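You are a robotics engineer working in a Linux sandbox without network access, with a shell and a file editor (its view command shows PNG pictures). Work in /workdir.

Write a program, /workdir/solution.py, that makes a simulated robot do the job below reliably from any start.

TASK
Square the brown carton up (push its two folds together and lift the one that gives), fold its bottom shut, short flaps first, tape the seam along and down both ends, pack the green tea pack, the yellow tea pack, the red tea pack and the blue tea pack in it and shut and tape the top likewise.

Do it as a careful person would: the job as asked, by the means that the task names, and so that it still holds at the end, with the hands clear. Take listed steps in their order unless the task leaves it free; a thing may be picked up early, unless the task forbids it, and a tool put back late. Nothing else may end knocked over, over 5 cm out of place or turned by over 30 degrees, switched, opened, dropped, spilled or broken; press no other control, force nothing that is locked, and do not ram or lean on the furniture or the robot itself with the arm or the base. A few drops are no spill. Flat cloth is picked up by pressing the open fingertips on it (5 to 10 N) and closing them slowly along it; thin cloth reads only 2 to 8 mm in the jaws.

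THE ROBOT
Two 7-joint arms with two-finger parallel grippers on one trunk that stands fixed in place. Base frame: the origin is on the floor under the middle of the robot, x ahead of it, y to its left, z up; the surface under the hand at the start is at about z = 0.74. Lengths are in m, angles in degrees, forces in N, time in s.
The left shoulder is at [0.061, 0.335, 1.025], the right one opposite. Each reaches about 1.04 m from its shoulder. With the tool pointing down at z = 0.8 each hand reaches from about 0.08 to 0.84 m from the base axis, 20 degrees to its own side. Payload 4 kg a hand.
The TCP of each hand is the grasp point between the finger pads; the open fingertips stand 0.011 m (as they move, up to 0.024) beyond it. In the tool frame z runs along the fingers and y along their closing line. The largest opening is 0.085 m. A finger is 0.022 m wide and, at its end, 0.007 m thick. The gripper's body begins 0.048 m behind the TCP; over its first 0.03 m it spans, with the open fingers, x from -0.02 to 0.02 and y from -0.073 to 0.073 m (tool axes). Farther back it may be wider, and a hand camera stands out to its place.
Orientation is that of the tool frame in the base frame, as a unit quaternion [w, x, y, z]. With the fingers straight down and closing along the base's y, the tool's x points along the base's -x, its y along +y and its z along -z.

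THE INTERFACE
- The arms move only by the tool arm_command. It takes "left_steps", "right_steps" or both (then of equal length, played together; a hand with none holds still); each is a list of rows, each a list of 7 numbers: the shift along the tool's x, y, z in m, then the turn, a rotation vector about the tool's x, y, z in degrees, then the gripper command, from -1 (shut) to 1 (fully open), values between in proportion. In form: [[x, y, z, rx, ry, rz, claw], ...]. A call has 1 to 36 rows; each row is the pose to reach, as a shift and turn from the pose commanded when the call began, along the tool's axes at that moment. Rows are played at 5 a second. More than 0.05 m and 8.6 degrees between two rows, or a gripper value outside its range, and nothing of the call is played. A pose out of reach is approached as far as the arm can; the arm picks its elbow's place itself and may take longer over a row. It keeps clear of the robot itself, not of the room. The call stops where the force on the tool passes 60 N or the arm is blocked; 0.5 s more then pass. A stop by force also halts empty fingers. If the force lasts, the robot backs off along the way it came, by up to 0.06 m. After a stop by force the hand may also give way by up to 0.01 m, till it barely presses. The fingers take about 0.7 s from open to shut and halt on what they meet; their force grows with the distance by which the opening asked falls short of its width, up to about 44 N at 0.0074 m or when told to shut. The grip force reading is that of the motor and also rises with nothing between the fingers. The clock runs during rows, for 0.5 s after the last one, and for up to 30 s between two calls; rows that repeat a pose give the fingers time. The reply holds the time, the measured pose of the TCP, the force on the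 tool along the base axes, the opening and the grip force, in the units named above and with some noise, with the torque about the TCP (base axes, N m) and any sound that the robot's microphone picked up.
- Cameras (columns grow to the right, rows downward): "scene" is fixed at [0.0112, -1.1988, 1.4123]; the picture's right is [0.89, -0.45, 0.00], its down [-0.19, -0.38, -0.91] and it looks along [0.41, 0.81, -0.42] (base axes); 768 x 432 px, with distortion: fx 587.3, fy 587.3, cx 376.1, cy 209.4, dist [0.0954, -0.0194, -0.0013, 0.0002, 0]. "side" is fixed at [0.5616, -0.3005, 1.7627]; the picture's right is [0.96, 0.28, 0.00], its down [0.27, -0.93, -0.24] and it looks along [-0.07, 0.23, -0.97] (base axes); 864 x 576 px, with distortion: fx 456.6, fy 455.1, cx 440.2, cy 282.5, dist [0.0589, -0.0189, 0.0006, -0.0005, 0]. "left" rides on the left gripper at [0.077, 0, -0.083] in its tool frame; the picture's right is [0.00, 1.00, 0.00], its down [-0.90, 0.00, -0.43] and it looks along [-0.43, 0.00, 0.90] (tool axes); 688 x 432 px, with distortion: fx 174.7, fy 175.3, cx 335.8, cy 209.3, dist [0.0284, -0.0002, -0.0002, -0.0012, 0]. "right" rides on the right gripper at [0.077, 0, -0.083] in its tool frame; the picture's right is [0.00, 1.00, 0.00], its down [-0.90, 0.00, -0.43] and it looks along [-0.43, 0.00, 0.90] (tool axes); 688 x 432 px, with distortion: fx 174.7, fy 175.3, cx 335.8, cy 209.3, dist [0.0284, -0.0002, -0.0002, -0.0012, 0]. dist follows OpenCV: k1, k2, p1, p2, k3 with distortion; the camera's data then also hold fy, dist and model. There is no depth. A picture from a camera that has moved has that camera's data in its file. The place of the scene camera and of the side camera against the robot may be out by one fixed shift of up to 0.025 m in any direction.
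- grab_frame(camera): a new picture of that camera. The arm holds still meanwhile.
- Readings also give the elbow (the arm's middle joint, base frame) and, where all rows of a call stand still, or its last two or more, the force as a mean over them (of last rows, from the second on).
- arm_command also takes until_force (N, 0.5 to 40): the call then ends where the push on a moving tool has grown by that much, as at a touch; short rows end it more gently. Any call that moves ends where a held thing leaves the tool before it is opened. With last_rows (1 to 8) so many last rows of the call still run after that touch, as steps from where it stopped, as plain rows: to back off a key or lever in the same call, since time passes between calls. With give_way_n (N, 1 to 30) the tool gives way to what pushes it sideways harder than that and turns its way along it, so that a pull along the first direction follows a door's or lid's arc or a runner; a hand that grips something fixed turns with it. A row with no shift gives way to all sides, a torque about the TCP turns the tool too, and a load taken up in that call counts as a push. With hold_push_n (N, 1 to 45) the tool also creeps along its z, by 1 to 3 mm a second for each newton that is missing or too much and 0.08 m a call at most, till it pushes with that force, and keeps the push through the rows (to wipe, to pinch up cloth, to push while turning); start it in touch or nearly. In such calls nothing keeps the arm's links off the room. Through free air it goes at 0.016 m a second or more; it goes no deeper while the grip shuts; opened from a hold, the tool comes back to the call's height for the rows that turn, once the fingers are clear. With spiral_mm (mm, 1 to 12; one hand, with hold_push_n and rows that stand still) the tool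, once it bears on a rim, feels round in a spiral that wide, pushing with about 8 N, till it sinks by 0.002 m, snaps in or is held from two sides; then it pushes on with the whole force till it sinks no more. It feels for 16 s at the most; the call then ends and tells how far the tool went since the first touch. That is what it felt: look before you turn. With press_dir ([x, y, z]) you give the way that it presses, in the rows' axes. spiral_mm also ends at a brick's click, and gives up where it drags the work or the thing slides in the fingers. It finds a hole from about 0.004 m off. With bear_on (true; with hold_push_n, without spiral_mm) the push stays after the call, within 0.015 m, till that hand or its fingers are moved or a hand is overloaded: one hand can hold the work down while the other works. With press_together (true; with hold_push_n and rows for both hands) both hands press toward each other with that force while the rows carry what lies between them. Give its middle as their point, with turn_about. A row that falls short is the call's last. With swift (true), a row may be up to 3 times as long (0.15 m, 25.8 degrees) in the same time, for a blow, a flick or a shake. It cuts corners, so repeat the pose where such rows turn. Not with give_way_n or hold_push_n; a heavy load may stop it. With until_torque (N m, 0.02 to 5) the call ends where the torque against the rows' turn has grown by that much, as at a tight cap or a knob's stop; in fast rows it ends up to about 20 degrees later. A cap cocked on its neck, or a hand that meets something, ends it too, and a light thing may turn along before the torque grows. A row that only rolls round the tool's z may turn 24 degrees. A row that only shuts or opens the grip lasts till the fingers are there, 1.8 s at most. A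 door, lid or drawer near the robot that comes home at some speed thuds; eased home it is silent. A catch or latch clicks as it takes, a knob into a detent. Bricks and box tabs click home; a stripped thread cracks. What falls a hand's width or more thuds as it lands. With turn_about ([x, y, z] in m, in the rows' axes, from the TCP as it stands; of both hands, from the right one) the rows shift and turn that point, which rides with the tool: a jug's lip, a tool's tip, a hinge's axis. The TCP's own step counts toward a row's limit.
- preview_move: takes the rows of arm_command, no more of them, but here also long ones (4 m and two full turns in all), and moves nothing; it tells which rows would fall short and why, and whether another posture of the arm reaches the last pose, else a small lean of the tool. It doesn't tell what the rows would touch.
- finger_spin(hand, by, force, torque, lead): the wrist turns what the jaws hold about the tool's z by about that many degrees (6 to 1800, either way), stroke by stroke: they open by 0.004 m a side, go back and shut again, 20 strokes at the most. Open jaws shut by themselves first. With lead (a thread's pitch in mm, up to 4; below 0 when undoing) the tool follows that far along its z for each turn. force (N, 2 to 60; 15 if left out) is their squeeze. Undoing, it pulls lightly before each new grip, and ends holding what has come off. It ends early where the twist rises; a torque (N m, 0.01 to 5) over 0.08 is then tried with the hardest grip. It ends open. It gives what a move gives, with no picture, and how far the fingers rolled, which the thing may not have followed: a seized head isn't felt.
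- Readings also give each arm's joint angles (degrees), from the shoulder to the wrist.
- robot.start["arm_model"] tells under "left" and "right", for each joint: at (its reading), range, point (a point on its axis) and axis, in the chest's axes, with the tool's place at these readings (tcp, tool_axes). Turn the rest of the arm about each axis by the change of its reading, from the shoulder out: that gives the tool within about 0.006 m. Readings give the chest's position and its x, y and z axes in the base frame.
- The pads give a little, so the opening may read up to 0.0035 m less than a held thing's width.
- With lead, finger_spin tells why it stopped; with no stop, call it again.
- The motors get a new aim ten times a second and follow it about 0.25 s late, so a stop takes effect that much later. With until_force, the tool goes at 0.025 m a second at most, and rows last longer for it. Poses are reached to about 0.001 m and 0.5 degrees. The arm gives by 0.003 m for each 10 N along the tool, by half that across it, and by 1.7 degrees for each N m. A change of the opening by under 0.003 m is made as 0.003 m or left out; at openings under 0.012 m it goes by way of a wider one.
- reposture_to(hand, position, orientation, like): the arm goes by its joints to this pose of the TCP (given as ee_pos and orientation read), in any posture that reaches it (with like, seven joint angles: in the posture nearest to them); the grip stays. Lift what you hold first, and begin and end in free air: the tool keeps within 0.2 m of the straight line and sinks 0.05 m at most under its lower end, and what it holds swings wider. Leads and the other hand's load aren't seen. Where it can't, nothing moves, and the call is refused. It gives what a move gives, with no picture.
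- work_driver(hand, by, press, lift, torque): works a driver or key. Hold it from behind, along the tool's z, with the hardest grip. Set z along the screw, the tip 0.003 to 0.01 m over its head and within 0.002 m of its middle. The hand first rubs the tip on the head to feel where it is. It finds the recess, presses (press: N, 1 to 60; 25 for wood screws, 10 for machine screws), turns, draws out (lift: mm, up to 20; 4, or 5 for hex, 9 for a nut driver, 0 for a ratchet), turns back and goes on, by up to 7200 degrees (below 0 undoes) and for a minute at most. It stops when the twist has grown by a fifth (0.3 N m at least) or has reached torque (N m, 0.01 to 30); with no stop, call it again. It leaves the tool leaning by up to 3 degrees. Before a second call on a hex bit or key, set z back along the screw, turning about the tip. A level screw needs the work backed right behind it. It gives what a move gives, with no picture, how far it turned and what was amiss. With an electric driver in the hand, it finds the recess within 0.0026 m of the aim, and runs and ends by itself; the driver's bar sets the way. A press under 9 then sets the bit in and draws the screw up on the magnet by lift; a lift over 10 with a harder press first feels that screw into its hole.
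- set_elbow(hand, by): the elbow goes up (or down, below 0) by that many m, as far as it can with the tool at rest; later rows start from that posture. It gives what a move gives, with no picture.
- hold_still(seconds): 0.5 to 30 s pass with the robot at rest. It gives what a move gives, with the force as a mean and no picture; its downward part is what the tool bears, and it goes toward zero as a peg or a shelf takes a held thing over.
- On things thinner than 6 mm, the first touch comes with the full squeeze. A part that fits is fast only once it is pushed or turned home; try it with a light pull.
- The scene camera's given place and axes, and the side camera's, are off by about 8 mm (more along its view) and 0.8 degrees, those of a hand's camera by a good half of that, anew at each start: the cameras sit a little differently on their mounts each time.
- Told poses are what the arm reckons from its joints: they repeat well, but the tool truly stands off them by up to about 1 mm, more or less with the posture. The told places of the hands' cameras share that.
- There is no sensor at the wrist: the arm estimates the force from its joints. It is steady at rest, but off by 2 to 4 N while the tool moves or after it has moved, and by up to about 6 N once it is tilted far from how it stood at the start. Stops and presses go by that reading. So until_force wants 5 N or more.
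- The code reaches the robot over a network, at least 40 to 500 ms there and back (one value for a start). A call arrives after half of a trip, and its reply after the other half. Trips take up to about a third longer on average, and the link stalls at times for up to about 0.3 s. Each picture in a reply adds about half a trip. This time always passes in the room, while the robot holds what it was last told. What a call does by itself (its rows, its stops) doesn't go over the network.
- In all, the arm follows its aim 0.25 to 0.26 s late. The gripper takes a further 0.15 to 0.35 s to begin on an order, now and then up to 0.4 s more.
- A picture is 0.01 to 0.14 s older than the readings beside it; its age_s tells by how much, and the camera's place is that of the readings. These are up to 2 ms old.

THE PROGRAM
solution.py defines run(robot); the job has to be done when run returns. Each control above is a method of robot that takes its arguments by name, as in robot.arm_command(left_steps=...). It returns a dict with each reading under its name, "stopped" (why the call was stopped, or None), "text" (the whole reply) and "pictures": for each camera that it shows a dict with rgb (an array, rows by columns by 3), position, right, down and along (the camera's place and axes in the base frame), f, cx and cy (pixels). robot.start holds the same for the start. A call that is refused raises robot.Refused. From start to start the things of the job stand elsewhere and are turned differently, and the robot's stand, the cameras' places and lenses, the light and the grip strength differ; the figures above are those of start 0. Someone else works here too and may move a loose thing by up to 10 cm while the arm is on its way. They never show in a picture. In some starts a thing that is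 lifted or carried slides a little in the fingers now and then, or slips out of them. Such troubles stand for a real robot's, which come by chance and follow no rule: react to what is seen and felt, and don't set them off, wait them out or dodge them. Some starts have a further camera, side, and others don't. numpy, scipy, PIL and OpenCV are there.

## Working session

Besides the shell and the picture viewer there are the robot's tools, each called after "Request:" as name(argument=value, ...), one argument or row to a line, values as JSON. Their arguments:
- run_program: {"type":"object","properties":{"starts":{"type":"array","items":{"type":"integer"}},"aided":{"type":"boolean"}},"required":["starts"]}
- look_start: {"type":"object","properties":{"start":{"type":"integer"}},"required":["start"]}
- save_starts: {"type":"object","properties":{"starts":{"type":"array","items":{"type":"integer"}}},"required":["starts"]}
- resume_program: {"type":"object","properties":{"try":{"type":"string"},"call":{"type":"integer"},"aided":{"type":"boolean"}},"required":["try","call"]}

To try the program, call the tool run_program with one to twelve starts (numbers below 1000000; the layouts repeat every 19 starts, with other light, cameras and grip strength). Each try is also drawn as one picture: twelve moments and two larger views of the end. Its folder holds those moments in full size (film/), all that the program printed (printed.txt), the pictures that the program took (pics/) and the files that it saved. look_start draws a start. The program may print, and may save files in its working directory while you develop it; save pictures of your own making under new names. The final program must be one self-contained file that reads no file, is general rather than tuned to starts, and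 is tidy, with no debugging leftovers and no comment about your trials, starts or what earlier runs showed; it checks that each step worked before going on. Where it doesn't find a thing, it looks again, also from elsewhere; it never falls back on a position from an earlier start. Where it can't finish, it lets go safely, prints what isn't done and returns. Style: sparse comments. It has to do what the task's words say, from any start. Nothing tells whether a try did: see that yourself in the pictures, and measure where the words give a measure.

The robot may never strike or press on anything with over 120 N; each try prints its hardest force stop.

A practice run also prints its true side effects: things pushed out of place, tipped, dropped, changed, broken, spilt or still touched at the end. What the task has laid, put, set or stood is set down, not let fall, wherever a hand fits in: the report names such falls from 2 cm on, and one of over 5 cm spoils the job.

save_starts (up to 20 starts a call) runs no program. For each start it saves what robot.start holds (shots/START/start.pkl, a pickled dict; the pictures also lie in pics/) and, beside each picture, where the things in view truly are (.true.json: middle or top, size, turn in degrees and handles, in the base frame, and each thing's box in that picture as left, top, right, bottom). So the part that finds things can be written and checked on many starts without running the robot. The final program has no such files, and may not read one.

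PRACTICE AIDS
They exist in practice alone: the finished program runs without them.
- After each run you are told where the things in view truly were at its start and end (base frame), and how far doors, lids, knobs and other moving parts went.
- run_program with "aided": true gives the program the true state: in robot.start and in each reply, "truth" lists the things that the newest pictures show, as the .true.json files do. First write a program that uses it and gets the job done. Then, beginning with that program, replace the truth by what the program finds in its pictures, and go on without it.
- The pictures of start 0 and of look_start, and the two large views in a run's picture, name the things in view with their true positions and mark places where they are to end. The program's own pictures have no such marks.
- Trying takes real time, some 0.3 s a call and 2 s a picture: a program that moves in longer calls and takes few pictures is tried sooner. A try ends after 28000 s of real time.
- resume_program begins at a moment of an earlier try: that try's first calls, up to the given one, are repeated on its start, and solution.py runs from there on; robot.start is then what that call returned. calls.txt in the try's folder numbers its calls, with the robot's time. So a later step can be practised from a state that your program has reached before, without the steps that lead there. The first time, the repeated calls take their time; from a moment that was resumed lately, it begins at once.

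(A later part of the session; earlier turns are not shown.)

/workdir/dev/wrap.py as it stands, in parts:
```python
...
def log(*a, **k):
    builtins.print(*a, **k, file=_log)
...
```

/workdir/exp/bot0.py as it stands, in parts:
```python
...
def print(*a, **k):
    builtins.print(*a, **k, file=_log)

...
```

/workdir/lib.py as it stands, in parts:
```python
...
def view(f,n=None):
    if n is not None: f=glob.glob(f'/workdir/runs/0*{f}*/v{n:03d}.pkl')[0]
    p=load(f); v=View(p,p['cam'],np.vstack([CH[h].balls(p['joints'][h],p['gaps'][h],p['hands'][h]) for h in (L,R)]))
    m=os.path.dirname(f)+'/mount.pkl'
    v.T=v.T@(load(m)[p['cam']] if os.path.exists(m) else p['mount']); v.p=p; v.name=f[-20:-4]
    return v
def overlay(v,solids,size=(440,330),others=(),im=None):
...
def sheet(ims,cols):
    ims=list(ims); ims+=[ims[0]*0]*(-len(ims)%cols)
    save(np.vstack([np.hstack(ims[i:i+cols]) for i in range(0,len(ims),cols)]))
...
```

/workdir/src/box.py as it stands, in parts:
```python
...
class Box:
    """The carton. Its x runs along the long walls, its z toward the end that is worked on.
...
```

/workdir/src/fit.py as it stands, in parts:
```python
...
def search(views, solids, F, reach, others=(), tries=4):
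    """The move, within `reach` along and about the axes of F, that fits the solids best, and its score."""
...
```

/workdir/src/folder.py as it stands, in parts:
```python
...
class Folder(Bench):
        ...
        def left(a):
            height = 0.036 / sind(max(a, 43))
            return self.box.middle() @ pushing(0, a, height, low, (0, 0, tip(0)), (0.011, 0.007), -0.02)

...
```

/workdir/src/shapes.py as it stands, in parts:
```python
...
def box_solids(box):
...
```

```bash
cd /workdir && W=170 ./lg 46_start14 "^105 " "^143 " | sed 's/ w[0-9.]* f\[90 90 90 90\]//'; W=170 ./lg 46_start9 "^36[0-9] " "^391 " | sed 's/ w[0-9.]* f\[90 90 90 90\]//'
```

```text
runs/046_start14
105 [230] tape:21 R:F-2,0,-5 g22.0 | 0.438 -0.269 y-162.2
~ held gun True 0.54 [ 1.9  0.3 -0.9] [0.  0.6 1.2]
108 [235] tape:23 R:F-1,-1,-3 g22.0 | 0.438 -0.269 y-162.2
~ held gun True 0.54 [ 2.2 -0.5 -0.7] [0.  0.7 2. ]
111 [238] tape:25 R:e5,1,2 F9,3,-2 g23.2 | 0.436 -0.270 y-162.2 >heard: rip
112 [240] tape:25 R:e5,0,0 F6,1,-5 g23.2 | 0.435 -0.270 y-162.2 off 2mm 1d >heard: rip
113 [242] tape:25 R:F-2,-2,-4 g22.0 | 0.438 -0.269 y-162.2
114 [243] tape:25 R:F0,-1,-5 g22.0 | 0.438 -0.269 y-162.2
115 [245] tape:25 R:F0,-1,-3 g22.0 | 0.438 -0.269 y-162.2
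~ held gun True 0.56 [ 0.2  1.2 -1.7] [0.  1.  0.5]
118 [248] tape:27 R:e0,1,5 F0,-1,7 g22.0 | 0.438 -0.269 y-162.2 >heard: rip
119 [249] tape:27 R:e1,1,6 F2,0,9 g22.0 | 0.438 -0.269 y-162.2 >heard: rip
120 [251] tape:27 R:e0,0,5 F2,0,8 g22.0 | 0.438 -0.269 y-162.2 >heard: rip
121 [252] tape:28 L:e-1,0,-9 F2,-1,0 g74.8 | 0.438 -0.269 y-162.2 >stopped in row 4 (left hand): the held thing left the tool; the commanded pose is 
122 [253] tape:28 L:F2,-1,0 g74.8 R:e0,1,5 F0,0,7 g22.0 | 0.438 -0.269 y-162.2
123 [258] tape:29 L:F-1,-1,-2 g74.8 | 0.438 -0.269 y-162.2
124 [261] tape:30 R:e1,1,4 F3,0,8 g22.0 | 0.438 -0.268 y-162.2 >heard: rip, rip, rip
125 [264] tape:30 R:e2,0,5 F1,0,10 g22.8 | 0.437 -0.268 y-162.3 >heard: rip
126 [266] tape:30 R:e1,0,5 F1,0,12 g22.8 | 0.435 -0.269 y-162.2 >heard: rip
127 [267] tape:30 R:F0,0,-3 g22.0 | 0.438 -0.268 y-162.4
128 [269] tape:31 L:F0,-1,-3 g74.8 | 0.438 -0.268 y-162.4
129 [270] tape:32 L:e1,-2,12 F-1,2,16 g76.4 | 0.438 -0.270 y-162.2
~ held gun True 0.45 [ 1.4  0.6 -1.8] [0.  2.3 1.2]
132 [273] tape:34 R:F0,0,-4 g22.0 | 0.438 -0.270 y-162.2
133 [275] tape:34 R:F-1,0,-2 g22.0 | 0.438 -0.270 y-162.2
134 [276] tape:34 R:F-1,0,-3 g22.0 | 0.444 -0.267 y-161.4 >heard: rip
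135 [278] tape:34 R:e3,-2,9 F8,-4,27 g26.0 | 0.444 -0.267 y-161.5 >the right upper arm leant on something, up to 18 N >heard: rip
136 [285] tape:35 R:F-2,0,-4 g22.0 | 0.444 -0.267 y-161.4 >the right upper arm leant on something, up to 12 N >heard: rip, rip, snap
137 [286] tape:41 L:e1,0,-45 F0,0,-1 g74.8 | 0.441 -0.265 y-161.4 >stopped in row 3 (left hand): the held thing left the tool; the commanded pose is 
138 [288] tape:41 L:F1,2,-3 g74.8 R:F-1,0,-4 g22.0 | 0.441 -0.265 y-161.4
~ held gun True 0.48 [-1.2  0.3 -2.9] [0.1 8.2 1.6]
141 [294] lay_gun:8 R:F0,0,-5 g22.0 | 0.441 -0.265 y-161.4
~ held gun True 0.49 [-1.9  1.  -3.3] [0.  4.3 1.5]
144 [297] lay_gun:13 R:e0,0,2 F1,1,-4 g22.0 | 0.441 -0.265 y-161.4
145 [299] lay_gun:14 R:e1,0,5 F-1,1,-1 g22.0 | 0.441 -0.265 y-161.4 >stopped in row 1 (right hand): the force on the tool changed by as much as was a
146 [300] lay_gun:15 R:F0,1,1 g60.8 | 0.441 -0.265 y-161.4
147 [302] lay_gun:16 R:F0,1,-2 g60.8 | 0.441 -0.265 y-161.4
148 [305] tape:43 R:e0,2,-1 F0,1,-2 g60.8 | 0.441 -0.266 y-161.4
149 [311] inspect:2 L:F0,-2,0 g84.8 R:e0,1,-2 F0,0,-1 g85.2 | 0.441 -0.265 y-161.4
153 [314] inspect:5 L:F0,-2,-2 g84.8 R:F0,1,-1 g85.2 | 0.441 -0.265 y-161.4
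~ box 0.38 0.440 -0.265 y-161.3  
~ tape ##########..####
!! tape the tape did not stick all along
154 [316] let_go:4 L:F0,-2,-1 g84.8 R:e0,2,-2 F0,1,0 g85.2 | 0.441 -0.265 y-161.4
155 [318] let_go:5 L:F0,-2,-1 g84.8 R:e0,2,-2 F0,1,0 g85.2 | 0.441 -0.265 y-161.4
156 [318] let_go:7 L:F0,-2,-1 g84.8 R:e0,2,-2 F0,1,0 g85.2 | 0.441 -0.265 y-161.4
== 8 tape call 156 cpu 33
157 [324] park:2 R:e0,1,-2 F-1,0,1 g85.2 | 0.441 -0.266 y-161.4
158 [329] approach:5 L:F2,0,-1 g74.8 | 0.441 -0.266 y-161.4
~ box 0.36 0.441 -0.265 y-161.8 w90.0 f[90 90 90 54]  err -0.4 -0.0 y-0.5 w0.1
162 [334] tape:16 L:F2,-2,0 g74.8 m0 | 0.441 -0.266 y-161.4
163 [337] tape:17 L:e-1,0,16 F-1,0,20 g77.6 | 0.441 -0.267 y-161.3
164 [340] take_gun:6 R:e0,2,0 F0,0,0 g60.4 | 0.441 -0.267 y-161.3
165 [342] take_gun:7 R:e-1,2,0 F0,0,0 g60.4 | 0.441 -0.267 y-161.3
~ gun 0.47 err 2.5mm 0.3
168 [346] take_gun:12 R:F-1,1,0 g60.4 | 0.441 -0.267 y-161.3
169 [347] take_gun:13 R:F0,1,0 g22.0 | 0.441 -0.267 y-161.3
170 [352] tape:21 R:F-2,0,-6 g22.0 | 0.441 -0.267 y-161.3
~ held gun True 0.51 [-0.5  0.7 -0.7] [-0.   0.5  0.9]
173 [357] tape:23 R:e0,1,-2 F-1,0,-4 g22.0 | 0.441 -0.267 y-161.3
~ held gun True 0.53 [-1.5  1.2  0.1] [0.  0.7 0.6]
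176 [360] tape:25 R:e5,2,-1 F9,4,-3 g23.6 | 0.440 -0.268 y-161.3 >heard: rip
177 [362] tape:25 R:e4,2,-1 F8,2,-6 g24.0 | 0.439 -0.269 y-161.5 off 2mm 1d >heard: rip
178 [364] tape:25 R:e0,2,-3 F-1,0,-4 g22.0 | 0.441 -0.268 y-161.6
179 [366] tape:25 R:e0,2,-2 F-1,-1,-5 g22.0 | 0.441 -0.268 y-161.6
180 [367] tape:25 R:e1,2,-3 F0,0,-4 g22.0 | 0.441 -0.268 y-161.6
~ held gun True 0.57 [-2.7  1.3 -1.3] [0.  1.2 0.3]
183 [370] tape:27 R:e1,3,5 F0,0,10 g22.0 | 0.441 -0.267 y-161.3 >heard: rip
184 [372] tape:27 R:e1,3,5 F2,1,12 g22.0 | 0.441 -0.267 y-161.3 >heard: rip
185 [373] tape:27 R:e1,3,4 F2,1,12 g22.0 | 0.441 -0.268 y-161.3 >heard: rip
186 [375] tape:28 L:e-1,1,-6 F0,0,-1 g74.8 | 0.441 -0.267 y-161.5 >stopped in row 4 (left hand): the held thing left the tool; the commanded pose is 
187 [376] tape:28 L:F1,0,-1 g74.8 R:e1,0,4 F-1,2,6 g22.0 | 0.441 -0.267 y-161.5
188 [381] tape:29 L:F1,-1,-2 g74.8 | 0.441 -0.267 y-161.5
189 [384] tape:30 R:e2,0,4 F2,0,7 g22.0 | 0.441 -0.267 y-161.3 >heard: rip, rip, rip
190 [387] tape:30 R:e2,-1,5 F1,0,9 g22.8 | 0.441 -0.266 y-161.4 >heard: rip
191 [389] tape:30 R:e2,0,5 F2,1,12 g22.8 | 0.439 -0.267 y-161.4 >heard: rip
192 [390] tape:30 R:F-1,-1,-4 g22.0 | 0.441 -0.266 y-161.4
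193 [391] tape:31 L:F0,-1,-1 g74.8 | 0.441 -0.266 y-161.4
194 [393] tape:32 L:e1,-2,12 F2,1,14 g76.0 | 0.442 -0.268 y-161.4
~ held gun True 0.47 [-0.7  0.9 -2. ] [-0.   2.5  1.1]
197 [396] tape:34 R:F1,1,-3 g22.0 | 0.442 -0.268 y-161.5
198 [398] tape:34 R:F0,0,-2 g22.0 | 0.442 -0.268 y-161.5
199 [399] tape:34 R:F-1,0,-1 g22.0 | 0.448 -0.266 y-160.6 >heard: rip
200 [401] tape:34 R:e2,-1,8 F4,-2,23 g26.0 | 0.448 -0.266 y-160.6 >the right upper arm leant on something, up to 11 N >heard: rip
201 [408] tape:35 R:F-3,0,-4 g22.0 | 0.448 -0.266 y-160.6 >the right upper arm leant on something, up to 8 N >heard: rip, rip, snap
202 [409] tape:41 L:e1,0,-45 F0,-2,-2 g74.8 | 0.445 -0.264 y-160.7 >stopped in row 3 (left hand): the held thing left the tool; the commanded pose is
203 [410] tape:41 L:F1,-1,-2 g74.8 R:F-3,0,-4 g22.0 | 0.445 -0.264 y-160.7
~ held gun True 0.38 [ 1.3  0.1 -4.4] [0.  8.  1.6]
206 [416] lay_gun:8 R:F-1,1,-3 g22.0 | 0.445 -0.264 y-160.7
~ held gun True 0.48 [ 1.3  1.  -1.4] [0.1 9.9 1.1]
209 [419] lay_gun:13 R:F-2,0,-4 g22.0 | 0.445 -0.264 y-160.7
210 [421] lay_gun:14 R:e0,0,5 F0,1,-2 g22.0 | 0.445 -0.264 y-160.7 >stopped in row 1 (right hand): the force on the tool changed by as much as was as
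211 [422] lay_gun:15 R:F0,1,0 g60.8 | 0.445 -0.264 y-160.7
212 [424] lay_gun:16 R:F0,0,-2 g60.8 | 0.445 -0.264 y-160.7
213 [426] tape:43 R:F0,1,0 g60.8 | 0.445 -0.264 y-160.7
214 [432] inspect:2 L:F-1,-2,-1 g84.8 R:F0,-1,0 g85.2 | 0.445 -0.264 y-160.7
218 [435] inspect:5 L:F0,-1,0 g84.8 R:F0,0,-1 g85.2 | 0.445 -0.264 y-160.7
~ box 0.38 0.444 -0.264 y-160.6  
~ tape ##########..####
!! tape the tape did not stick all along
219 [437] let_go:4 L:F1,-1,0 g84.8 R:F0,0,-1 g85.2 | 0.445 -0.264 y-160.7
220 [438] let_go:5 L:F0,-1,0 g84.8 R:F0,0,-1 g85.2 | 0.445 -0.264 y-160.7
221 [439] let_go:7 L:F0,-1,0 g84.8 R:F0,0,-1 g85.2 | 0.445 -0.264 y-160.7
== 9 tape call 221 cpu 38
222 [444] park:2 R:F-1,3,-2 g85.2 | 0.445 -0.264 y-160.7
223 [446] approach:5 L:F0,-3,-1 g84.8 | 0.445 -0.264 y-160.7
224 [456] approach:5 reposture_to L:F0,2,-2 g84.8 m1 [ 29  48 -47  38  31  81 -76]->[ 78  41  27  46  -6  73 102] | 0.445 -0.264 y-160.6
225 [457] approach:5 L:F0,-2,1 g74.8 m1 | 0.445 -0.264 y-160.6
~ box 0.38 0.445 -0.264 y-161.0  err 0.0 -0.6 y-0.4 w0.1
229 [464] tape:16 L:e0,2,-1 F2,1,-2 g74.8 m2 | 0.445 -0.264 y-160.6
230 [467] tape:17 L:e0,-1,16 F-1,1,20 g77.6 | 0.445 -0.266 y-160.5
231 [469] take_gun:6 R:F-1,1,-1 g60.4 | 0.445 -0.266 y-160.5
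232 [471] take_gun:7 R:F0,0,0 g60.4 | 0.445 -0.266 y-160.5
~ gun 0.49 err 2.3mm 0.7
235 [474] take_gun:12 R:F-1,1,-1 g60.4 | 0.445 -0.266 y-160.5
236 [476] take_gun:13 R:F-1,0,-1 g22.0 | 0.445 -0.266 y-160.5
237 [480] tape:21 R:F-2,0,-2 g22.0 | 0.445 -0.266 y-160.6
~ held gun True 0.55 [ 0.6  0.9 -1.3] [0.  0.8 1.1]
240 [486] tape:23 R:e-1,1,-2 F-2,-1,-2 g22.0 | 0.445 -0.266 y-160.6
~ held gun True 0.55 [ 0.2  1.  -0.3] [0.  1.3 0.7]
243 [488] tape:25 R:e5,2,1 F9,5,-4 g24.0 | 0.444 -0.267 y-160.5 >heard: rip
244 [491] tape:25 R:e4,1,0 F8,3,-5 g24.0 | 0.443 -0.267 y-160.6 >heard: rip
245 [492] tape:25 R:e0,1,-2 F-1,0,-4 g22.0 | 0.445 -0.267 y-160.8
246 [494] tape:25 R:F-1,1,-6 g22.0 | 0.445 -0.267 y-160.8
247 [495] tape:25 R:F1,0,-4 g22.0 | 0.445 -0.267 y-160.8
~ held gun True 0.56 [-1.3  1.6 -1.1] [0.  2.1 0.4]
250 [498] tape:27 R:e-1,2,5 F1,0,8 g22.0 | 0.445 -0.266 y-160.6 >heard: rip
251 [499] tape:27 R:e0,2,5 F2,2,9 g22.0 | 0.445 -0.266 y-160.6 >heard: rip
252 [501] tape:27 R:e0,2,5 F2,1,9 g22.0 | 0.445 -0.266 y-160.6 >heard: rip
253 [503] tape:28 L:e0,0,-6 F1,0,-1 g74.8 | 0.445 -0.265 y-160.5 >stopped in row 4 (left hand): the held thing left the tool; the commanded pose is n
254 [504] tape:28 L:F1,-1,-1 g74.8 R:e0,0,5 F-1,2,7 g22.0 | 0.445 -0.265 y-160.5
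255 [508] tape:29 L:F1,1,-2 g74.8 | 0.445 -0.265 y-160.5
256 [512] tape:30 R:e1,-1,4 F0,1,9 g22.0 | 0.445 -0.265 y-160.6 >heard: rip, rip
257 [515] tape:30 R:e2,-1,5 F1,0,11 g22.8 | 0.445 -0.265 y-160.7 >heard: rip
258 [516] tape:30 R:e1,-1,5 F2,1,11 g22.8 | 0.442 -0.265 y-160.6 >heard: rip
259 [518] tape:30 R:F0,0,-5 g22.0 | 0.445 -0.265 y-160.6
260 [519] tape:31 L:F1,1,-1 g74.8 | 0.445 -0.265 y-160.6
261 [520] tape:32 L:e1,-3,12 F-1,1,14 g76.0 | 0.446 -0.268 y-160.6
~ held gun True 0.47 [ 0.3  0.7 -1.4] [0.  3.5 1.1]
264 [524] tape:34 R:F0,1,-4 g22.0 | 0.446 -0.268 y-160.6
265 [525] tape:34 R:F-1,0,-3 g22.0 | 0.446 -0.268 y-160.6
266 [526] tape:34 R:F-2,0,-1 g22.0 | 0.453 -0.265 y-159.8 >heard: rip
267 [529] tape:34 R:e-1,0,4 F-2,1,13 g26.4 | 0.453 -0.265 y-159.9 >heard: rip
268 [536] tape:35 R:e0,-2,0 F-3,0,-4 g22.0 | 0.453 -0.264 y-159.7 >heard: rip, rip, snap
269 [537] tape:41 L:e0,0,-45 F1,-1,-3 g74.8 | 0.449 -0.262 y-159.6 >stopped in row 3 (left hand): the held thing left the tool; the commanded pose is
270 [539] tape:41 L:F0,-1,-1 g74.8 R:F-2,0,-4 g22.0 | 0.449 -0.262 y-159.6
~ held gun True 0.38 [ 2.1  0.1 -5.7] [0.  8.6 1.8]
273 [546] lay_gun:8 R:F-1,1,-4 g22.0 | 0.449 -0.262 y-159.6
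~ held gun True 0.48 [ 2.6  1.3 -0.2] [ 0.1 12.3  1.1]
276 [548] lay_gun:13 R:F0,1,-4 g22.0 | 0.449 -0.262 y-159.6
277 [550] lay_gun:14 R:e1,0,4 F-1,0,-2 g22.0 | 0.449 -0.262 y-159.6 >stopped in row 1 (right hand): the force on the tool changed by as much as was a
278 [551] lay_gun:15 R:F-1,0,1 g60.8 | 0.449 -0.262 y-159.6
279 [552] lay_gun:16 R:F0,0,-1 g60.8 | 0.449 -0.262 y-159.6
280 [555] tape:43 R:F-2,1,1 g60.8 | 0.449 -0.262 y-159.6
281 [561] inspect:2 L:F1,0,-2 g84.8 R:e0,2,-2 F0,0,0 g85.2 | 0.449 -0.262 y-159.6
285 [564] inspect:5 L:F0,-2,-1 g84.8 R:e1,2,-2 F0,1,0 g85.2 | 0.449 -0.262 y-159.6
~ box 0.37 0.448 -0.263 y-159.5  
~ tape ##########..####
!! tape the tape did not stick all along
286 [566] let_go:4 L:F0,-2,-2 g84.8 R:e1,2,-2 F0,1,0 g85.2 | 0.449 -0.262 y-159.6
287 [567] let_go:5 L:F0,-2,-2 g84.8 R:e1,2,-2 F0,1,0 g85.2 | 0.449 -0.262 y-159.6
288 [568] let_go:7 L:F0,-2,-2 g84.8 R:e1,2,-2 F0,1,0 g85.2 | 0.449 -0.262 y-159.6
== 10 tape call 288 cpu 42
289 [573] park:2 R:e1,2,-2 F0,1,0 g85.2 | 0.449 -0.262 y-159.6
290 [575] approach:5 L:e0,0,2 F2,0,-1 g84.8 | 0.449 -0.263 y-159.6
291 [585] approach:5 reposture_to L:F1,0,1 g84.8 m0 [ 44  42   3  40 -10  78 -60]->[  85   71  134   45 -106  110  122] | 0.449 -0.263 y-159.6
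292 [586] approach:5 L:F3,1,0 g74.8 m-1 | 0.449 -0.263 y-159.6
~ box 0.37 0.449 -0.263 y-160.0 w90.0 f[90 90 90 54]  err 0.1 0.4 y-0.4 w0.1
296 [591] tape:16 L:e0,1,3 F1,0,0 g74.8 m0 | 0.449 -0.263 y-159.6
297 [593] tape:17 L:e0,1,16 F0,2,19 g77.6 | 0.449 -0.265 y-159.6
298 [596] take_gun:6 R:e1,3,1 F-1,0,-1 g60.4 | 0.450 -0.266 y-159.7
299 [599] take_gun:7 R:F-1,0,0 g60.4 | 0.450 -0.266 y-159.7
~ gun 0.49 err 0.8mm 0.0
302 [602] take_gun:12 R:F0,1,2 g60.4 | 0.450 -0.266 y-159.6
303 [604] take_gun:13 R:F0,2,1 g22.0 | 0.450 -0.266 y-159.6
304 [608] tape:21 R:F-2,0,-3 g22.0 | 0.450 -0.266 y-159.6
~ held gun True 0.53 [-0.   0.5 -0.6] [0.  1.4 1.3]
307 [613] tape:23 R:e2,1,-3 F-2,-1,-4 g22.0 | 0.450 -0.266 y-159.6
~ held gun True 0.54 [0.1 0.1 0.5] [0.  1.6 1.6]
310 [616] tape:25 R:e6,3,-1 F8,5,-3 g23.2 | 0.449 -0.267 y-159.7 >heard: rip
311 [618] tape:25 R:e5,2,-2 F6,2,-5 g23.2 | 0.448 -0.268 y-159.9 off 2mm 1d >heard: rip
312 [620] tape:25 R:e1,1,-3 F-2,-1,-4 g22.0 | 0.450 -0.267 y-159.8
313 [621] tape:25 R:e2,2,-3 F-2,0,-5 g22.0 | 0.450 -0.267 y-159.8
314 [623] tape:25 R:e2,2,-2 F-1,0,-3 g22.0 | 0.450 -0.267 y-159.8
~ held gun True 0.52 [-1.7  1.8  0. ] [0.  2.4 0.2]
317 [626] tape:27 R:e2,3,4 F0,-1,10 g22.0 | 0.450 -0.267 y-159.8 >heard: rip
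318 [627] tape:27 R:e2,3,4 F1,0,9 g22.0 | 0.450 -0.267 y-159.8 >heard: rip
319 [629] tape:27 R:e2,3,4 F1,0,10 g22.0 | 0.450 -0.267 y-159.8 >heard: rip
320 [631] tape:28 L:e1,1,-5 F-1,1,-1 g74.8 | 0.449 -0.264 y-159.6 >stopped in row 4 (left hand): the held thing left the tool; the commanded pose is 
321 [632] tape:28 L:F1,0,0 g74.8 R:e0,0,4 F-1,1,7 g22.0 | 0.449 -0.264 y-159.7
322 [636] tape:29 L:F1,1,-2 g74.8 m-14 | 0.449 -0.264 y-159.7
323 [640] tape:30 R:e1,1,4 F1,0,8 g22.0 | 0.449 -0.263 y-159.9 >heard: rip, rip, rip
324 [643] tape:30 R:e1,0,4 F0,1,11 g22.8 | 0.449 -0.263 y-159.8 >heard: rip
325 [644] tape:30 R:e1,0,4 F0,0,10 g22.8 | 0.446 -0.264 y-159.7 >heard: rip
326 [645] tape:30 R:F0,0,-4 g22.0 | 0.449 -0.263 y-159.8
327 [647] tape:31 L:F-1,0,-1 g74.8 m-8 | 0.449 -0.263 y-159.8
328 [648] tape:32 L:e0,-1,13 F-1,0,15 g76.4 m-7 | 0.449 -0.264 y-159.7
~ held gun True 0.49 [ 0.2  0.7 -0.5] [0.  3.8 1. ]
331 [652] tape:34 R:F0,1,-3 g22.0 | 0.449 -0.264 y-159.8
332 [653] tape:34 R:F-2,0,-2 g22.0 | 0.449 -0.264 y-159.8
333 [654] tape:34 R:F-4,0,-1 g22.0 | 0.456 -0.260 y-158.9 >heard: rip
334 [656] tape:34 R:e0,1,4 F-4,0,12 g26.8 | 0.456 -0.260 y-158.7 >heard: rip
335 [663] tape:35 R:F-3,1,-3 g22.0 | 0.456 -0.260 y-158.9 >heard: rip, rip, snap
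336 [664] tape:41 L:e0,0,-45 F0,0,-1 g74.8 m-10 | 0.453 -0.260 y-158.7 >stopped in row 3 (left hand): the held thing left the tool; the commanded pos
337 [666] tape:41 L:F1,1,-2 g74.8 m-12 R:F-2,1,-3 g22.0 | 0.453 -0.260 y-158.7
~ held gun True 0.37 [ 2.2 -0.9 -4.9] [0.  8.8 2.6]
340 [672] lay_gun:8 R:F-1,1,-4 g22.0 | 0.453 -0.260 y-158.7
~ held gun True 0.47 [ 1.9  1.3 -1.1] [ 0.2 11.5  1.2]
343 [676] lay_gun:13 R:F0,0,-4 g22.0 | 0.453 -0.260 y-158.7
344 [677] lay_gun:14 R:e0,2,6 F-1,0,-1 g22.0 | 0.453 -0.260 y-158.7 >stopped in row 1 (right hand): the force on the tool changed by as much as was a
345 [679] lay_gun:15 R:F0,0,0 g60.4 | 0.453 -0.260 y-158.7
346 [681] lay_gun:16 R:F-1,0,-1 g60.4 | 0.453 -0.260 y-158.7
347 [682] tape:43 R:F-2,1,-1 g60.4 | 0.453 -0.260 y-158.7
348 [684] inspect:2 L:F1,-2,-2 g74.8 m-11 R:F-1,0,1 g60.4 | 0.453 -0.260 y-158.7
349 [693] inspect:2 reposture_to L:F0,0,-1 g74.8 [ 90  48 103 100 -92  89  85]->[ 16  41 -47  50  25  81 -72] | 0.453 -0.260 y-158.7
350 [699] inspect:2 L:F0,-1,-1 g84.8 R:F0,-1,0 g85.2 | 0.453 -0.260 y-158.7
354 [702] inspect:5 L:F2,-1,-2 g84.8 R:e-1,-2,0 F0,1,-1 g85.2 | 0.453 -0.260 y-158.7
~ box 0.36 0.453 -0.260 y-158.7  
~ tape ##########..####
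!! tape the tape did not stick all along
355 [704] let_go:4 L:F2,-1,-2 g84.8 R:F0,1,-1 g85.2 | 0.453 -0.260 y-158.7
356 [705] let_go:5 L:F2,-1,-2 g84.8 R:F0,1,-1 g85.2 | 0.453 -0.260 y-158.7
357 [706] let_go:7 L:F2,-1,-2 g84.8 R:F0,1,-1 g85.2 | 0.453 -0.260 y-158.7
== 11 tape call 357 cpu 47
358 [711] park:2 R:F-1,1,-1 g85.2 | 0.453 -0.260 y-158.7
359 [713] approach:5 L:F-1,0,-2 g84.8 | 0.453 -0.260 y-158.7
360 [724] approach:5 reposture_to L:F2,1,0 g84.8 m-1 [ 28  47 -46  39  30  80 -77]->[  85   69  130   45 -102  108  123] | 0.453 -0.260 y-158.7
361 [725] approach:5 L:F2,0,-1 g74.8 m-2 | 0.453 -0.260 y-158.7
~ box 0.37 0.453 -0.261 y-159.1 w90.0 f[90 90 90 54]  err -0.2 0.6 y-0.4 w0.1
365 [730] tape:16 L:e0,1,5 F3,1,1 g74.8 m0 | 0.453 -0.260 y-158.7 >left hand out of reach, approached as far as the arm can: row 2 (row 2: joint 4 at
366 [732] tape:17 L:e1,0,16 F0,3,22 g77.6 | 0.454 -0.262 y-158.8
367 [735] take_gun:6 R:F0,1,-2 g85.2 | 0.454 -0.262 y-158.8
368 [738] take_gun:6 reposture_to R:F0,2,0 g85.2 [-65  13 -55  89  11  83   9]->[ -93   59 -103   72   46   85   33] | 0.454 -0.262 y-158.7
369 [740] take_gun:6 R:F-1,1,1 g60.4 | 0.454 -0.262 y-158.7
370 [742] take_gun:7 R:F-1,1,1 g60.4 | 0.454 -0.262 y-158.7
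~ gun 0.47 err 2.1mm 0.2
373 [745] take_gun:12 R:F-2,1,1 g60.4 | 0.454 -0.262 y-158.7
374 [747] take_gun:13 R:F-1,2,0 g22.0 | 0.454 -0.262 y-158.7
375 [751] tape:21 R:F0,0,-4 g22.0 | 0.454 -0.262 y-158.7
~ held gun True 0.54 [ 1.2  0.9 -0.4] [0.  0.8 1.1]
378 [756] tape:23 R:F-2,0,-4 g22.0 | 0.454 -0.262 y-158.7
~ held gun True 0.54 [ 0.9  0.9 -0.7] [0.  0.9 0.8]
381 [759] tape:25 R:e5,1,3 F9,4,-2 g23.6 | 0.452 -0.263 y-158.6 >heard: rip
382 [761] tape:25 R:e4,1,2 F7,4,-5 g23.6 | 0.451 -0.263 y-158.8 off 2mm 1d >heard: rip
383 [763] tape:25 R:F-2,1,-4 g22.0 | 0.454 -0.262 y-158.7
384 [764] tape:25 R:F-1,0,-5 g22.0 | 0.454 -0.262 y-158.7
385 [766] tape:25 R:F0,0,-3 g22.0 | 0.454 -0.262 y-158.7
~ held gun True 0.56 [-0.6  1.2 -1.7] [0.  1.3 0.5]
388 [768] tape:27 R:e0,1,5 F-1,0,6 g22.0 | 0.454 -0.262 y-158.7 >heard: rip
389 [770] tape:27 R:e-1,1,5 F1,0,6 g22.0 | 0.454 -0.262 y-158.7 >heard: rip
390 [772] tape:27 R:e0,1,6 F1,1,7 g22.0 | 0.454 -0.262 y-158.7 >heard: rip
391 [774] tape:28 L:e-1,0,-6 F2,0,-1 g74.8 | 0.454 -0.261 y-158.7 >stopped in row 4 (left hand): the held thing left the tool; the commanded pose is 
392 [774] tape:28 L:F3,-1,0 g74.8 R:e0,1,5 F0,1,9 g22.0 | 0.454 -0.261 y-158.7
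393 [779] tape:29 L:F0,1,-1 g74.8 m-14 | 0.454 -0.261 y-158.7
394 [782] tape:30 R:e1,0,4 F0,0,6 g22.0 | 0.453 -0.261 y-158.6 >heard: rip, rip, rip
395 [786] tape:30 R:e1,0,5 F1,2,11 g22.8 | 0.453 -0.261 y-158.6 >heard: rip
396 [787] tape:30 R:e2,-1,5 F1,0,11 g22.8 | 0.451 -0.262 y-158.6 off 2mm 1d >heard: rip
397 [788] tape:30 R:F-1,0,-5 g22.0 | 0.453 -0.261 y-158.6
398 [790] tape:31 L:F0,0,-1 g74.8 m-8 | 0.453 -0.261 y-158.6
399 [791] tape:32 L:e0,-1,13 F-2,-1,18 g76.4 m-7 | 0.454 -0.261 y-158.7
~ held gun True 0.48 [ 1.2  0.7 -2.1] [0.  2.4 1.3]
402 [795] tape:34 R:F-2,-1,-4 g22.0 | 0.454 -0.261 y-158.8
403 [796] tape:34 R:F-2,0,-3 g22.0 | 0.454 -0.261 y-158.8
404 [797] tape:34 R:F-3,-1,-2 g22.0 | 0.461 -0.258 y-158.1 >heard: rip
405 [800] tape:34 R:e0,1,4 F-4,1,12 g26.8 | 0.461 -0.258 y-158.0 >heard: rip
406 [806] tape:35 R:F-3,-1,-3 g22.0 | 0.461 -0.258 y-158.0 >heard: rip, rip, snap
407 [808] tape:41 L:e0,-1,-46 F0,1,-2 g74.8 m-10 | 0.457 -0.257 y-157.8 >stopped in row 3 (left hand): the held thing left the tool; the commanded po
408 [809] tape:41 L:F2,1,-1 g74.8 m-11 R:F-2,-1,-4 g22.0 | 0.457 -0.257 y-157.8
~ held gun True 0.35 [ 1.6  0.1 -5.3] [0.1 8.7 1.7]
411 [815] lay_gun:8 R:F-2,0,-4 g22.0 | 0.457 -0.257 y-157.8
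~ held gun True 0.47 [ 2.   1.2 -1.6] [ 0.1 11.2  1.1]
414 [818] lay_gun:13 R:F-1,2,-4 g22.0 | 0.457 -0.257 y-157.8
415 [819] lay_gun:14 R:e0,0,6 F0,2,-2 g22.0 | 0.457 -0.257 y-157.8 >stopped in row 1 (right hand): the force on the tool changed by as much as was as
416 [821] lay_gun:15 R:F-1,2,0 g60.8 | 0.457 -0.257 y-157.8
417 [822] lay_gun:16 R:F-1,1,-2 g60.4 | 0.457 -0.257 y-157.8
418 [824] tape:43 R:F-2,0,0 g60.8 | 0.457 -0.257 y-157.8
419 [826] inspect:2 L:F1,0,-1 g74.8 m-11 R:F-1,2,-1 g60.8 | 0.457 -0.257 y-157.8
420 [836] inspect:2 reposture_to L:F0,-1,-1 g74.8 [ 89  48 103 100 -91  88  85]->[ 16  42 -48  49  25  82 -72] | 0.457 -0.257 y-157.8
421 [842] inspect:2 L:F2,0,-1 g84.8 R:e0,1,-2 F0,0,-1 g85.2 | 0.457 -0.257 y-157.8
425 [844] inspect:5 L:F0,-1,-1 g84.8 R:e0,0,-3 F-1,1,-2 g85.2 | 0.457 -0.257 y-157.8
~ box 0.35 0.456 -0.257 y-157.9  
~ tape ##########..####
!! tape the tape did not stick all along
STOP troubles
runs/046_start9
360 [629] tape:30 R:e1,1,5 F2,3,8 g22.0 | 0.495 -0.200 y-162.0 >heard: rip, rip, rip
361 [632] tape:30 R:e2,1,5 F1,3,11 g23.1 | 0.495 -0.200 y-162.0 >heard: rip
362 [633] tape:30 R:e1,0,5 F1,3,10 g23.1 | 0.495 -0.200 y-162.0 >heard: rip
363 [634] tape:30 R:F0,3,-6 g22.0 | 0.495 -0.200 y-162.0
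364 [635] tape:31 L:F-1,2,0 g73.9 | 0.495 -0.200 y-162.0
365 [636] tape:32 L:e0,-1,14 F-5,7,23 g76.3 | 0.495 -0.201 y-161.9
~ held gun True 0.46 [-11.6   1.1  23.2] [ 0.  -2.9  0.3]
368 [639] tape:34 R:F0,3,-4 g22.0 | 0.495 -0.201 y-161.9
369 [641] tape:34 R:F-1,2,-4 g22.0 | 0.495 -0.201 y-161.9
370 [642] tape:34 R:F-1,2,-1 g22.0 | 0.504 -0.200 y-160.9 >heard: rip
371 [644] tape:34 R:e-1,2,5 F-2,2,9 g26.4 | 0.504 -0.200 y-160.9
372 [651] tape:35 R:F-1,1,-5 g22.0 | 0.504 -0.200 y-160.9 >heard: snap
373 [652] tape:41 L:e1,0,-54 F0,0,-1 g65.6 | 0.504 -0.200 y-160.9 >stopped in row 3 (left hand): the held thing left the tool; the commanded pose is 
374 [653] tape:41 L:F0,2,0 g75.2 R:F0,1,-5 g22.0 | 0.504 -0.200 y-160.9
~ held gun True 0.43 [-10.    1.   29.8] [ 0.  -6.7 -0. ]
377 [656] lay_gun:7 R:F-1,2,-5 g22.0 | 0.504 -0.200 y-160.9
378 [660] lay_gun:8 R:F-1,2,-3 g22.0 | 0.504 -0.200 y-160.9
~ held gun True 0.34 [-10.    2.2  40.4] [  0.1 -13.9   1.2]
381 [662] lay_gun:13 R:F0,2,-5 g22.0 | 0.504 -0.200 y-160.9
382 [663] lay_gun:14 R:F2,1,-3 g22.0 | 0.504 -0.200 y-160.9
383 [664] lay_gun:15 R:F1,1,-2 g60.5 | 0.504 -0.200 y-160.9
384 [665] lay_gun:16 R:e-2,0,1 F0,2,-1 g60.5 | 0.504 -0.200 y-160.9
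385 [667] tape:43 R:F0,2,-3 g60.5 | 0.504 -0.200 y-160.9
386 [672] inspect:2 L:F0,1,0 g85.1 R:F1,0,-1 g85.1 | 0.504 -0.200 y-160.9
390 [675] inspect:5 L:F0,1,-2 g85.1 R:F1,1,-2 g85.1 | 0.504 -0.200 y-160.9
~ box 0.27 0.503 -0.200 y-161.2 w90.0 f[90 90 27 84]  
!! tape the flaps did not stay shut
391 [678] let_go:4 L:F-1,1,-2 g85.1 R:F1,0,-2 g85.1 | 0.504 -0.200 y-160.9
```

```bash
cd /workdir && cat > lg <<'E'
#!/usr/bin/env python3
"""./lg 46_start9 from_call to_call [width]"""
import sys,glob,re
d=glob.glob(f'/workdir/runs/0*{sys.argv[1]}')[0]; a,b=int(sys.argv[2]),int(sys.argv[3]); W=int((sys.argv[4:] or [165])[0]); call=0; last=''
for l in open(d+'/log.txt').read().split('\n'):
    if l[:1].isdigit(): call=int(l.split()[0])
    if a<=call<=min(b,a+90):
        m=re.search(r' \| [^>]*',l)
        if m:
            t=m.group().strip()
            if t==last: l=l.replace(m.group(),' ')
            last=t
        l=re.sub(r' w(89|90)\.\d f\[90 90 90 90\]','',l).replace('; the commanded pose is now the measured one','')
        l=re.sub(r'stopped in row (\d+) \((.)\w+ hand\): ',r'stop\1\2 ',l); l=re.sub(r'the force on the tool changed.*?(>|$)',r'touch\1',l); l=re.sub(r'the held thing left.*?(>|$)',r'left-tool\1',l)
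        print(re.sub(r' \[\d+\]','',l,1)[:W])
E
./lg 46_start16 183 275; ./lg 46_start9 196 206
```

```text
183 handle:2 L:F1,-3,0 g59.7 R:F1,-1,2 g60.0 | 0.430 -0.279 y-97.7 w90.1 f[-0 1 0 0]
184 handle:3 L:e4,6,-1 F3,10,1 g61.2 R:e1,-8,0 F0,-13,1 g61.2 | 0.432 -0.280 y-97.8 w90.1 f[-0 1 0 0]
185 handle:5 L:e0,8,0 F2,14,-2 g62.3 R:e2,-7,14 F-6,-10,35 g58.3 | 0.432 -0.278 y-98.2 w90.1 f[-0 1 0 0] off 9mm 5d
186 handle:6 L:e-1,-12,0 F1,0,-1 g59.7 R:e6,17,16 F1,2,7 g59.7 | 0.433 -0.278 y-98.2 w90.1 f[-0 1 0 0] >stop3r left-tool
187 handle:6 L:F2,-1,-1 g59.7 R:e2,4,13 F2,8,35 g56.8 
188 handle:7 L:F2,-1,-2 g59.7 R:e1,-2,-1 F0,-1,2 g60.0 | 0.432 -0.278 y-98.2 w90.1 f[-0 1 1 0]
== 11 stow call 188 cpu 39
189 park:2 L:F1,0,-1 g59.7 | 0.432 -0.278 y-98.1 w90.1 f[-0 1 1 0]
190 pick:7 R:e5,-2,5 F2,-1,0 g84.7 | -
191 pick:8 R:e3,-1,5 F0,-2,1 g84.7 | 0.432 -0.278 y-98.2 w90.1 f[-0 0 1 0]
~ pack green 0.47 err 0.7mm 0.3
194 pick:13 R:e2,1,5 F0,0,1 g84.7 
195 pick:14 R:e3,0,5 F0,0,1 g69.2 
196 stow:13 R:e5,-2,4 F1,0,-1 g69.2 | -
197 stow:15 R:e2,-1,-2 F1,0,-1 g69.2 | 0.433 -0.278 y-98.1 w90.1 f[-0 1 1 0]
~ held pack green 0.41 [-0.   1.   7.1] [0.3 0.  0. ]
~ box 0.21 0.435 -0.277 y-99.2 w90.0 f[0 0 0 0]  err -1.6 2.4 y-1.0 w-0.1
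200 set_down:2 R:e0,-2,-1 F0,0,0 g69.2 
201 set_down:3 R:e0,0,5 F0,0,0 g69.2 >stop6r touch
202 set_down:4 R:F0,0,2 g82.8 | 0.433 -0.278 y-98.1 w90.1 f[-2 1 1 1]
203 set_down:5 R:e0,0,-2 F0,0,0 g82.8 
204 stow:23 R:F-1,-1,0 g82.8 
~ stowed 0.36
== 12 stow call 206 cpu 41
207 park:2 R:F0,0,0 g82.8 | 0.432 -0.278 y-98.1 w90.1 f[-2 1 1 1]
208 pick:7 L:F0,0,-1 g59.7 
209 pick:7 reposture_to L:F1,0,0 g59.7 [-68  14 -58  88  12  83   9]->[   0   40  -53   52 -148  -98  -27] 
210 pick:7 L:F0,0,0 g85.1 
211 pick:8 L:F0,1,0 g85.1 
~ pack yellow 0.42 err 1.5mm -0.3
214 pick:13 L:F0,0,0 g85.1 
215 pick:14 L:F0,0,0 g69.2 
216 bring:15 L:F2,0,-1 g69.2 
217 bring:16 L:F-2,0,-2 g69.2 | 0.433 -0.278 y-98.1 w90.1 f[-2 1 1 1]
~ held pack yellow 0.54 [0.  5.2 4.3] [-2.6  0.  -0. ]
220 set_down:2 L:F1,1,-2 g69.2 
221 set_down:3 L:F0,1,-1 g69.2 
222 set_down:4 L:F0,1,0 g82.8 
223 set_down:5 L:F1,2,-1 g83.2 
224 bring:19 L:F1,0,0 g82.8 
~ stowed 0.54
== 13 stow call 224 cpu 42
225 park:2 L:F0,0,-1 g82.8 | 0.432 -0.278 y-98.1 w90.1 f[-2 1 1 1]
226 park:2 reposture_to L:F1,0,-1 g82.8 [  25   48  -65   42 -135 -103   24]->[ -74   42 -103   88 -138 -100  155] 
227 park:2 L:F-1,2,0 g82.8 
228 pick:7 R:e0,-2,-1 F0,0,0 g82.8 | 0.433 -0.278 y-98.1 w90.1 f[-2 1 1 1]
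229 pick:8 R:F0,0,1 g82.8 | 0.433 -0.278 y-98.1 w90.1 f[-2 0 1 1]
~ pack yellow 0.57 err 0.7mm 0.3
232 pick:13 R:F1,0,0 g82.8 
233 pick:14 R:F1,1,1 g69.2 
234 stow:13 R:e0,0,-84 F0,0,1 g65.5 | 0.433 -0.278 y-98.1 w90.1 f[-2 1 1 1] >stop4r left-tool
235 stow:13 L:F0,1,0 g82.8 R:F0,0,-1 g65.5 
236 stow:15 R:F0,0,0 g65.5 | 0.432 -0.278 y-98.1 w90.1 f[-2 1 1 1]
!! stow the yellow tea pack slipped out of the fingers
239 let_go:4 L:F0,1,0 g82.8 R:F0,0,0 g85.1 
240 let_go:5 L:F0,1,0 g82.8 R:F0,0,0 g85.1 
241 let_go:7 L:F0,1,0 g82.8 R:F0,0,0 g85.1 
== 14 stow call 241 cpu 43
242 look_around:3 L:F0,0,-1 g82.8 R:F0,2,0 g85.1 
246 look_around:3 L:F1,1,0 g82.8 R:F0,-1,-1 g85.1 
247 look_around:3 reposture_to L:F2,-1,-1 g82.8 [   0   24  -40   73 -164  -87  -39]->[ -49   52 -109   96 -142  -72 -133] 
248 look_around:3 L:F1,-1,0 g82.8 R:F1,0,1 g85.1 
252 look_around:3 L:F0,-1,-1 g82.8 R:F0,0,2 g85.1 
253 look_around:3 reposture_to L:F0,0,0 g82.8 [ -50   51 -109   96 -143  -72 -133]->[ -50   35 -107  102 -124  -78  128] 
254 look_around:3 L:F1,0,0 g82.8 R:F0,-1,0 g85.1 
~ sweep yellow 0.51
~ stowed 0.34
== 15 stow call 257 cpu 45
258 park:2 L:F0,1,-2 g83.2 
259 pick:7 R:F-1,-1,0 g85.1 | 0.433 -0.278 y-98.1 w90.1 f[-2 1 1 1]
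260 pick:8 R:F0,0,0 g85.1 | 0.433 -0.278 y-98.1 w90.1 f[-2 0 1 1]
~ pack yellow 0.60 err 1.8mm -0.2
263 pick:13 R:F0,1,0 g85.1 
264 pick:14 R:F0,1,0 g69.2 
265 stow:13 R:F1,0,0 g69.2 | 0.433 -0.278 y-98.1 w90.1 f[-2 1 1 1]
266 stow:15 R:F1,-1,-1 g69.2 | 0.432 -0.278 y-98.1 w90.1 f[-2 1 1 1]
~ held pack yellow 0.44 [0.  0.2 1.7] [0.3 0.  0. ]
~ box 0.28 0.434 -0.275 y-98.0 w90.0 f[0 0 0 -3]  err -3.2 1.2 y0.2 w-0.1
269 set_down:2 R:F0,0,-1 g69.2 
270 set_down:3 R:e1,0,10 F0,-1,1 g69.2 | 0.432 -0.278 y-98.1 w90.1 f[0 1 1 1] >stop5r touch
271 set_down:4 R:F0,0,1 g82.8 | 0.432 -0.278 y-98.1 w90.1 f[0 -0 1 1]
272 set_down:5 R:F1,0,0 g83.2 | 0.432 -0.278 y-98.1 w90.1 f[-2 -0 1 1]
273 stow:23 R:F0,-1,1 g82.8 
~ stowed 0.30
== 16 stow call 275 cpu 47
197 set_down:2 L:F-2,1,-1 g69.3 | 0.486 -0.213 y-98.2 w90.1 f[-0 -0 1 0]
198 set_down:3 L:e0,0,4 F0,-1,0 g69.3 >stop6l touch
199 set_down:4 L:F0,-1,0 g82.7 
200 set_down:5 L:F0,0,0 g82.7 
201 bring:19 L:F-1,2,-1 g82.7 
~ stowed 0.47
== 12 stow call 201 cpu 40
202 park:2 L:e0,2,-2 F0,1,-1 g82.7 | 0.485 -0.213 y-98.2 w90.1 f[-0 -0 1 0]
203 pick:7 R:F2,0,-1 g85.1 | 0.486 -0.213 y-98.2 w90.1 f[-0 -0 1 0]
204 pick:8 R:F1,1,-1 g85.1 
~ sweep green 0.52
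~ pack green 0.27 err 0.9mm 0.1
!! stow the green tea pack has been moved/workdir/./lg:15: DeprecationWarning: 'count' is passed as positional argument
  print(re.sub(r' \[\d+\]','',l,1)[:W])
/workdir/./lg:15: DeprecationWarning: 'count' is passed as positional argument
  print(re.sub(r' \[\d+\]','',l,1)[:W])
```

```bash
cd /workdir && sed -i "s/,'',l,1)\[:W\]/,'',l,count=1)[:W]/" lg && rm -f tmp/a.png && ./py -c "
from lib import *
ims=[]
for r,n in (('46_start16',199),('46_start16',206),('46_start16',268),('46_start16',275),('46_start9',388),('46_start9',389)):
    v=view(r,n); b=Box(**v.p['guess'])
    ims.append(overlay(v,box_solids(b)))
sheet(ims,3)
"
```

```text
(no output)
```

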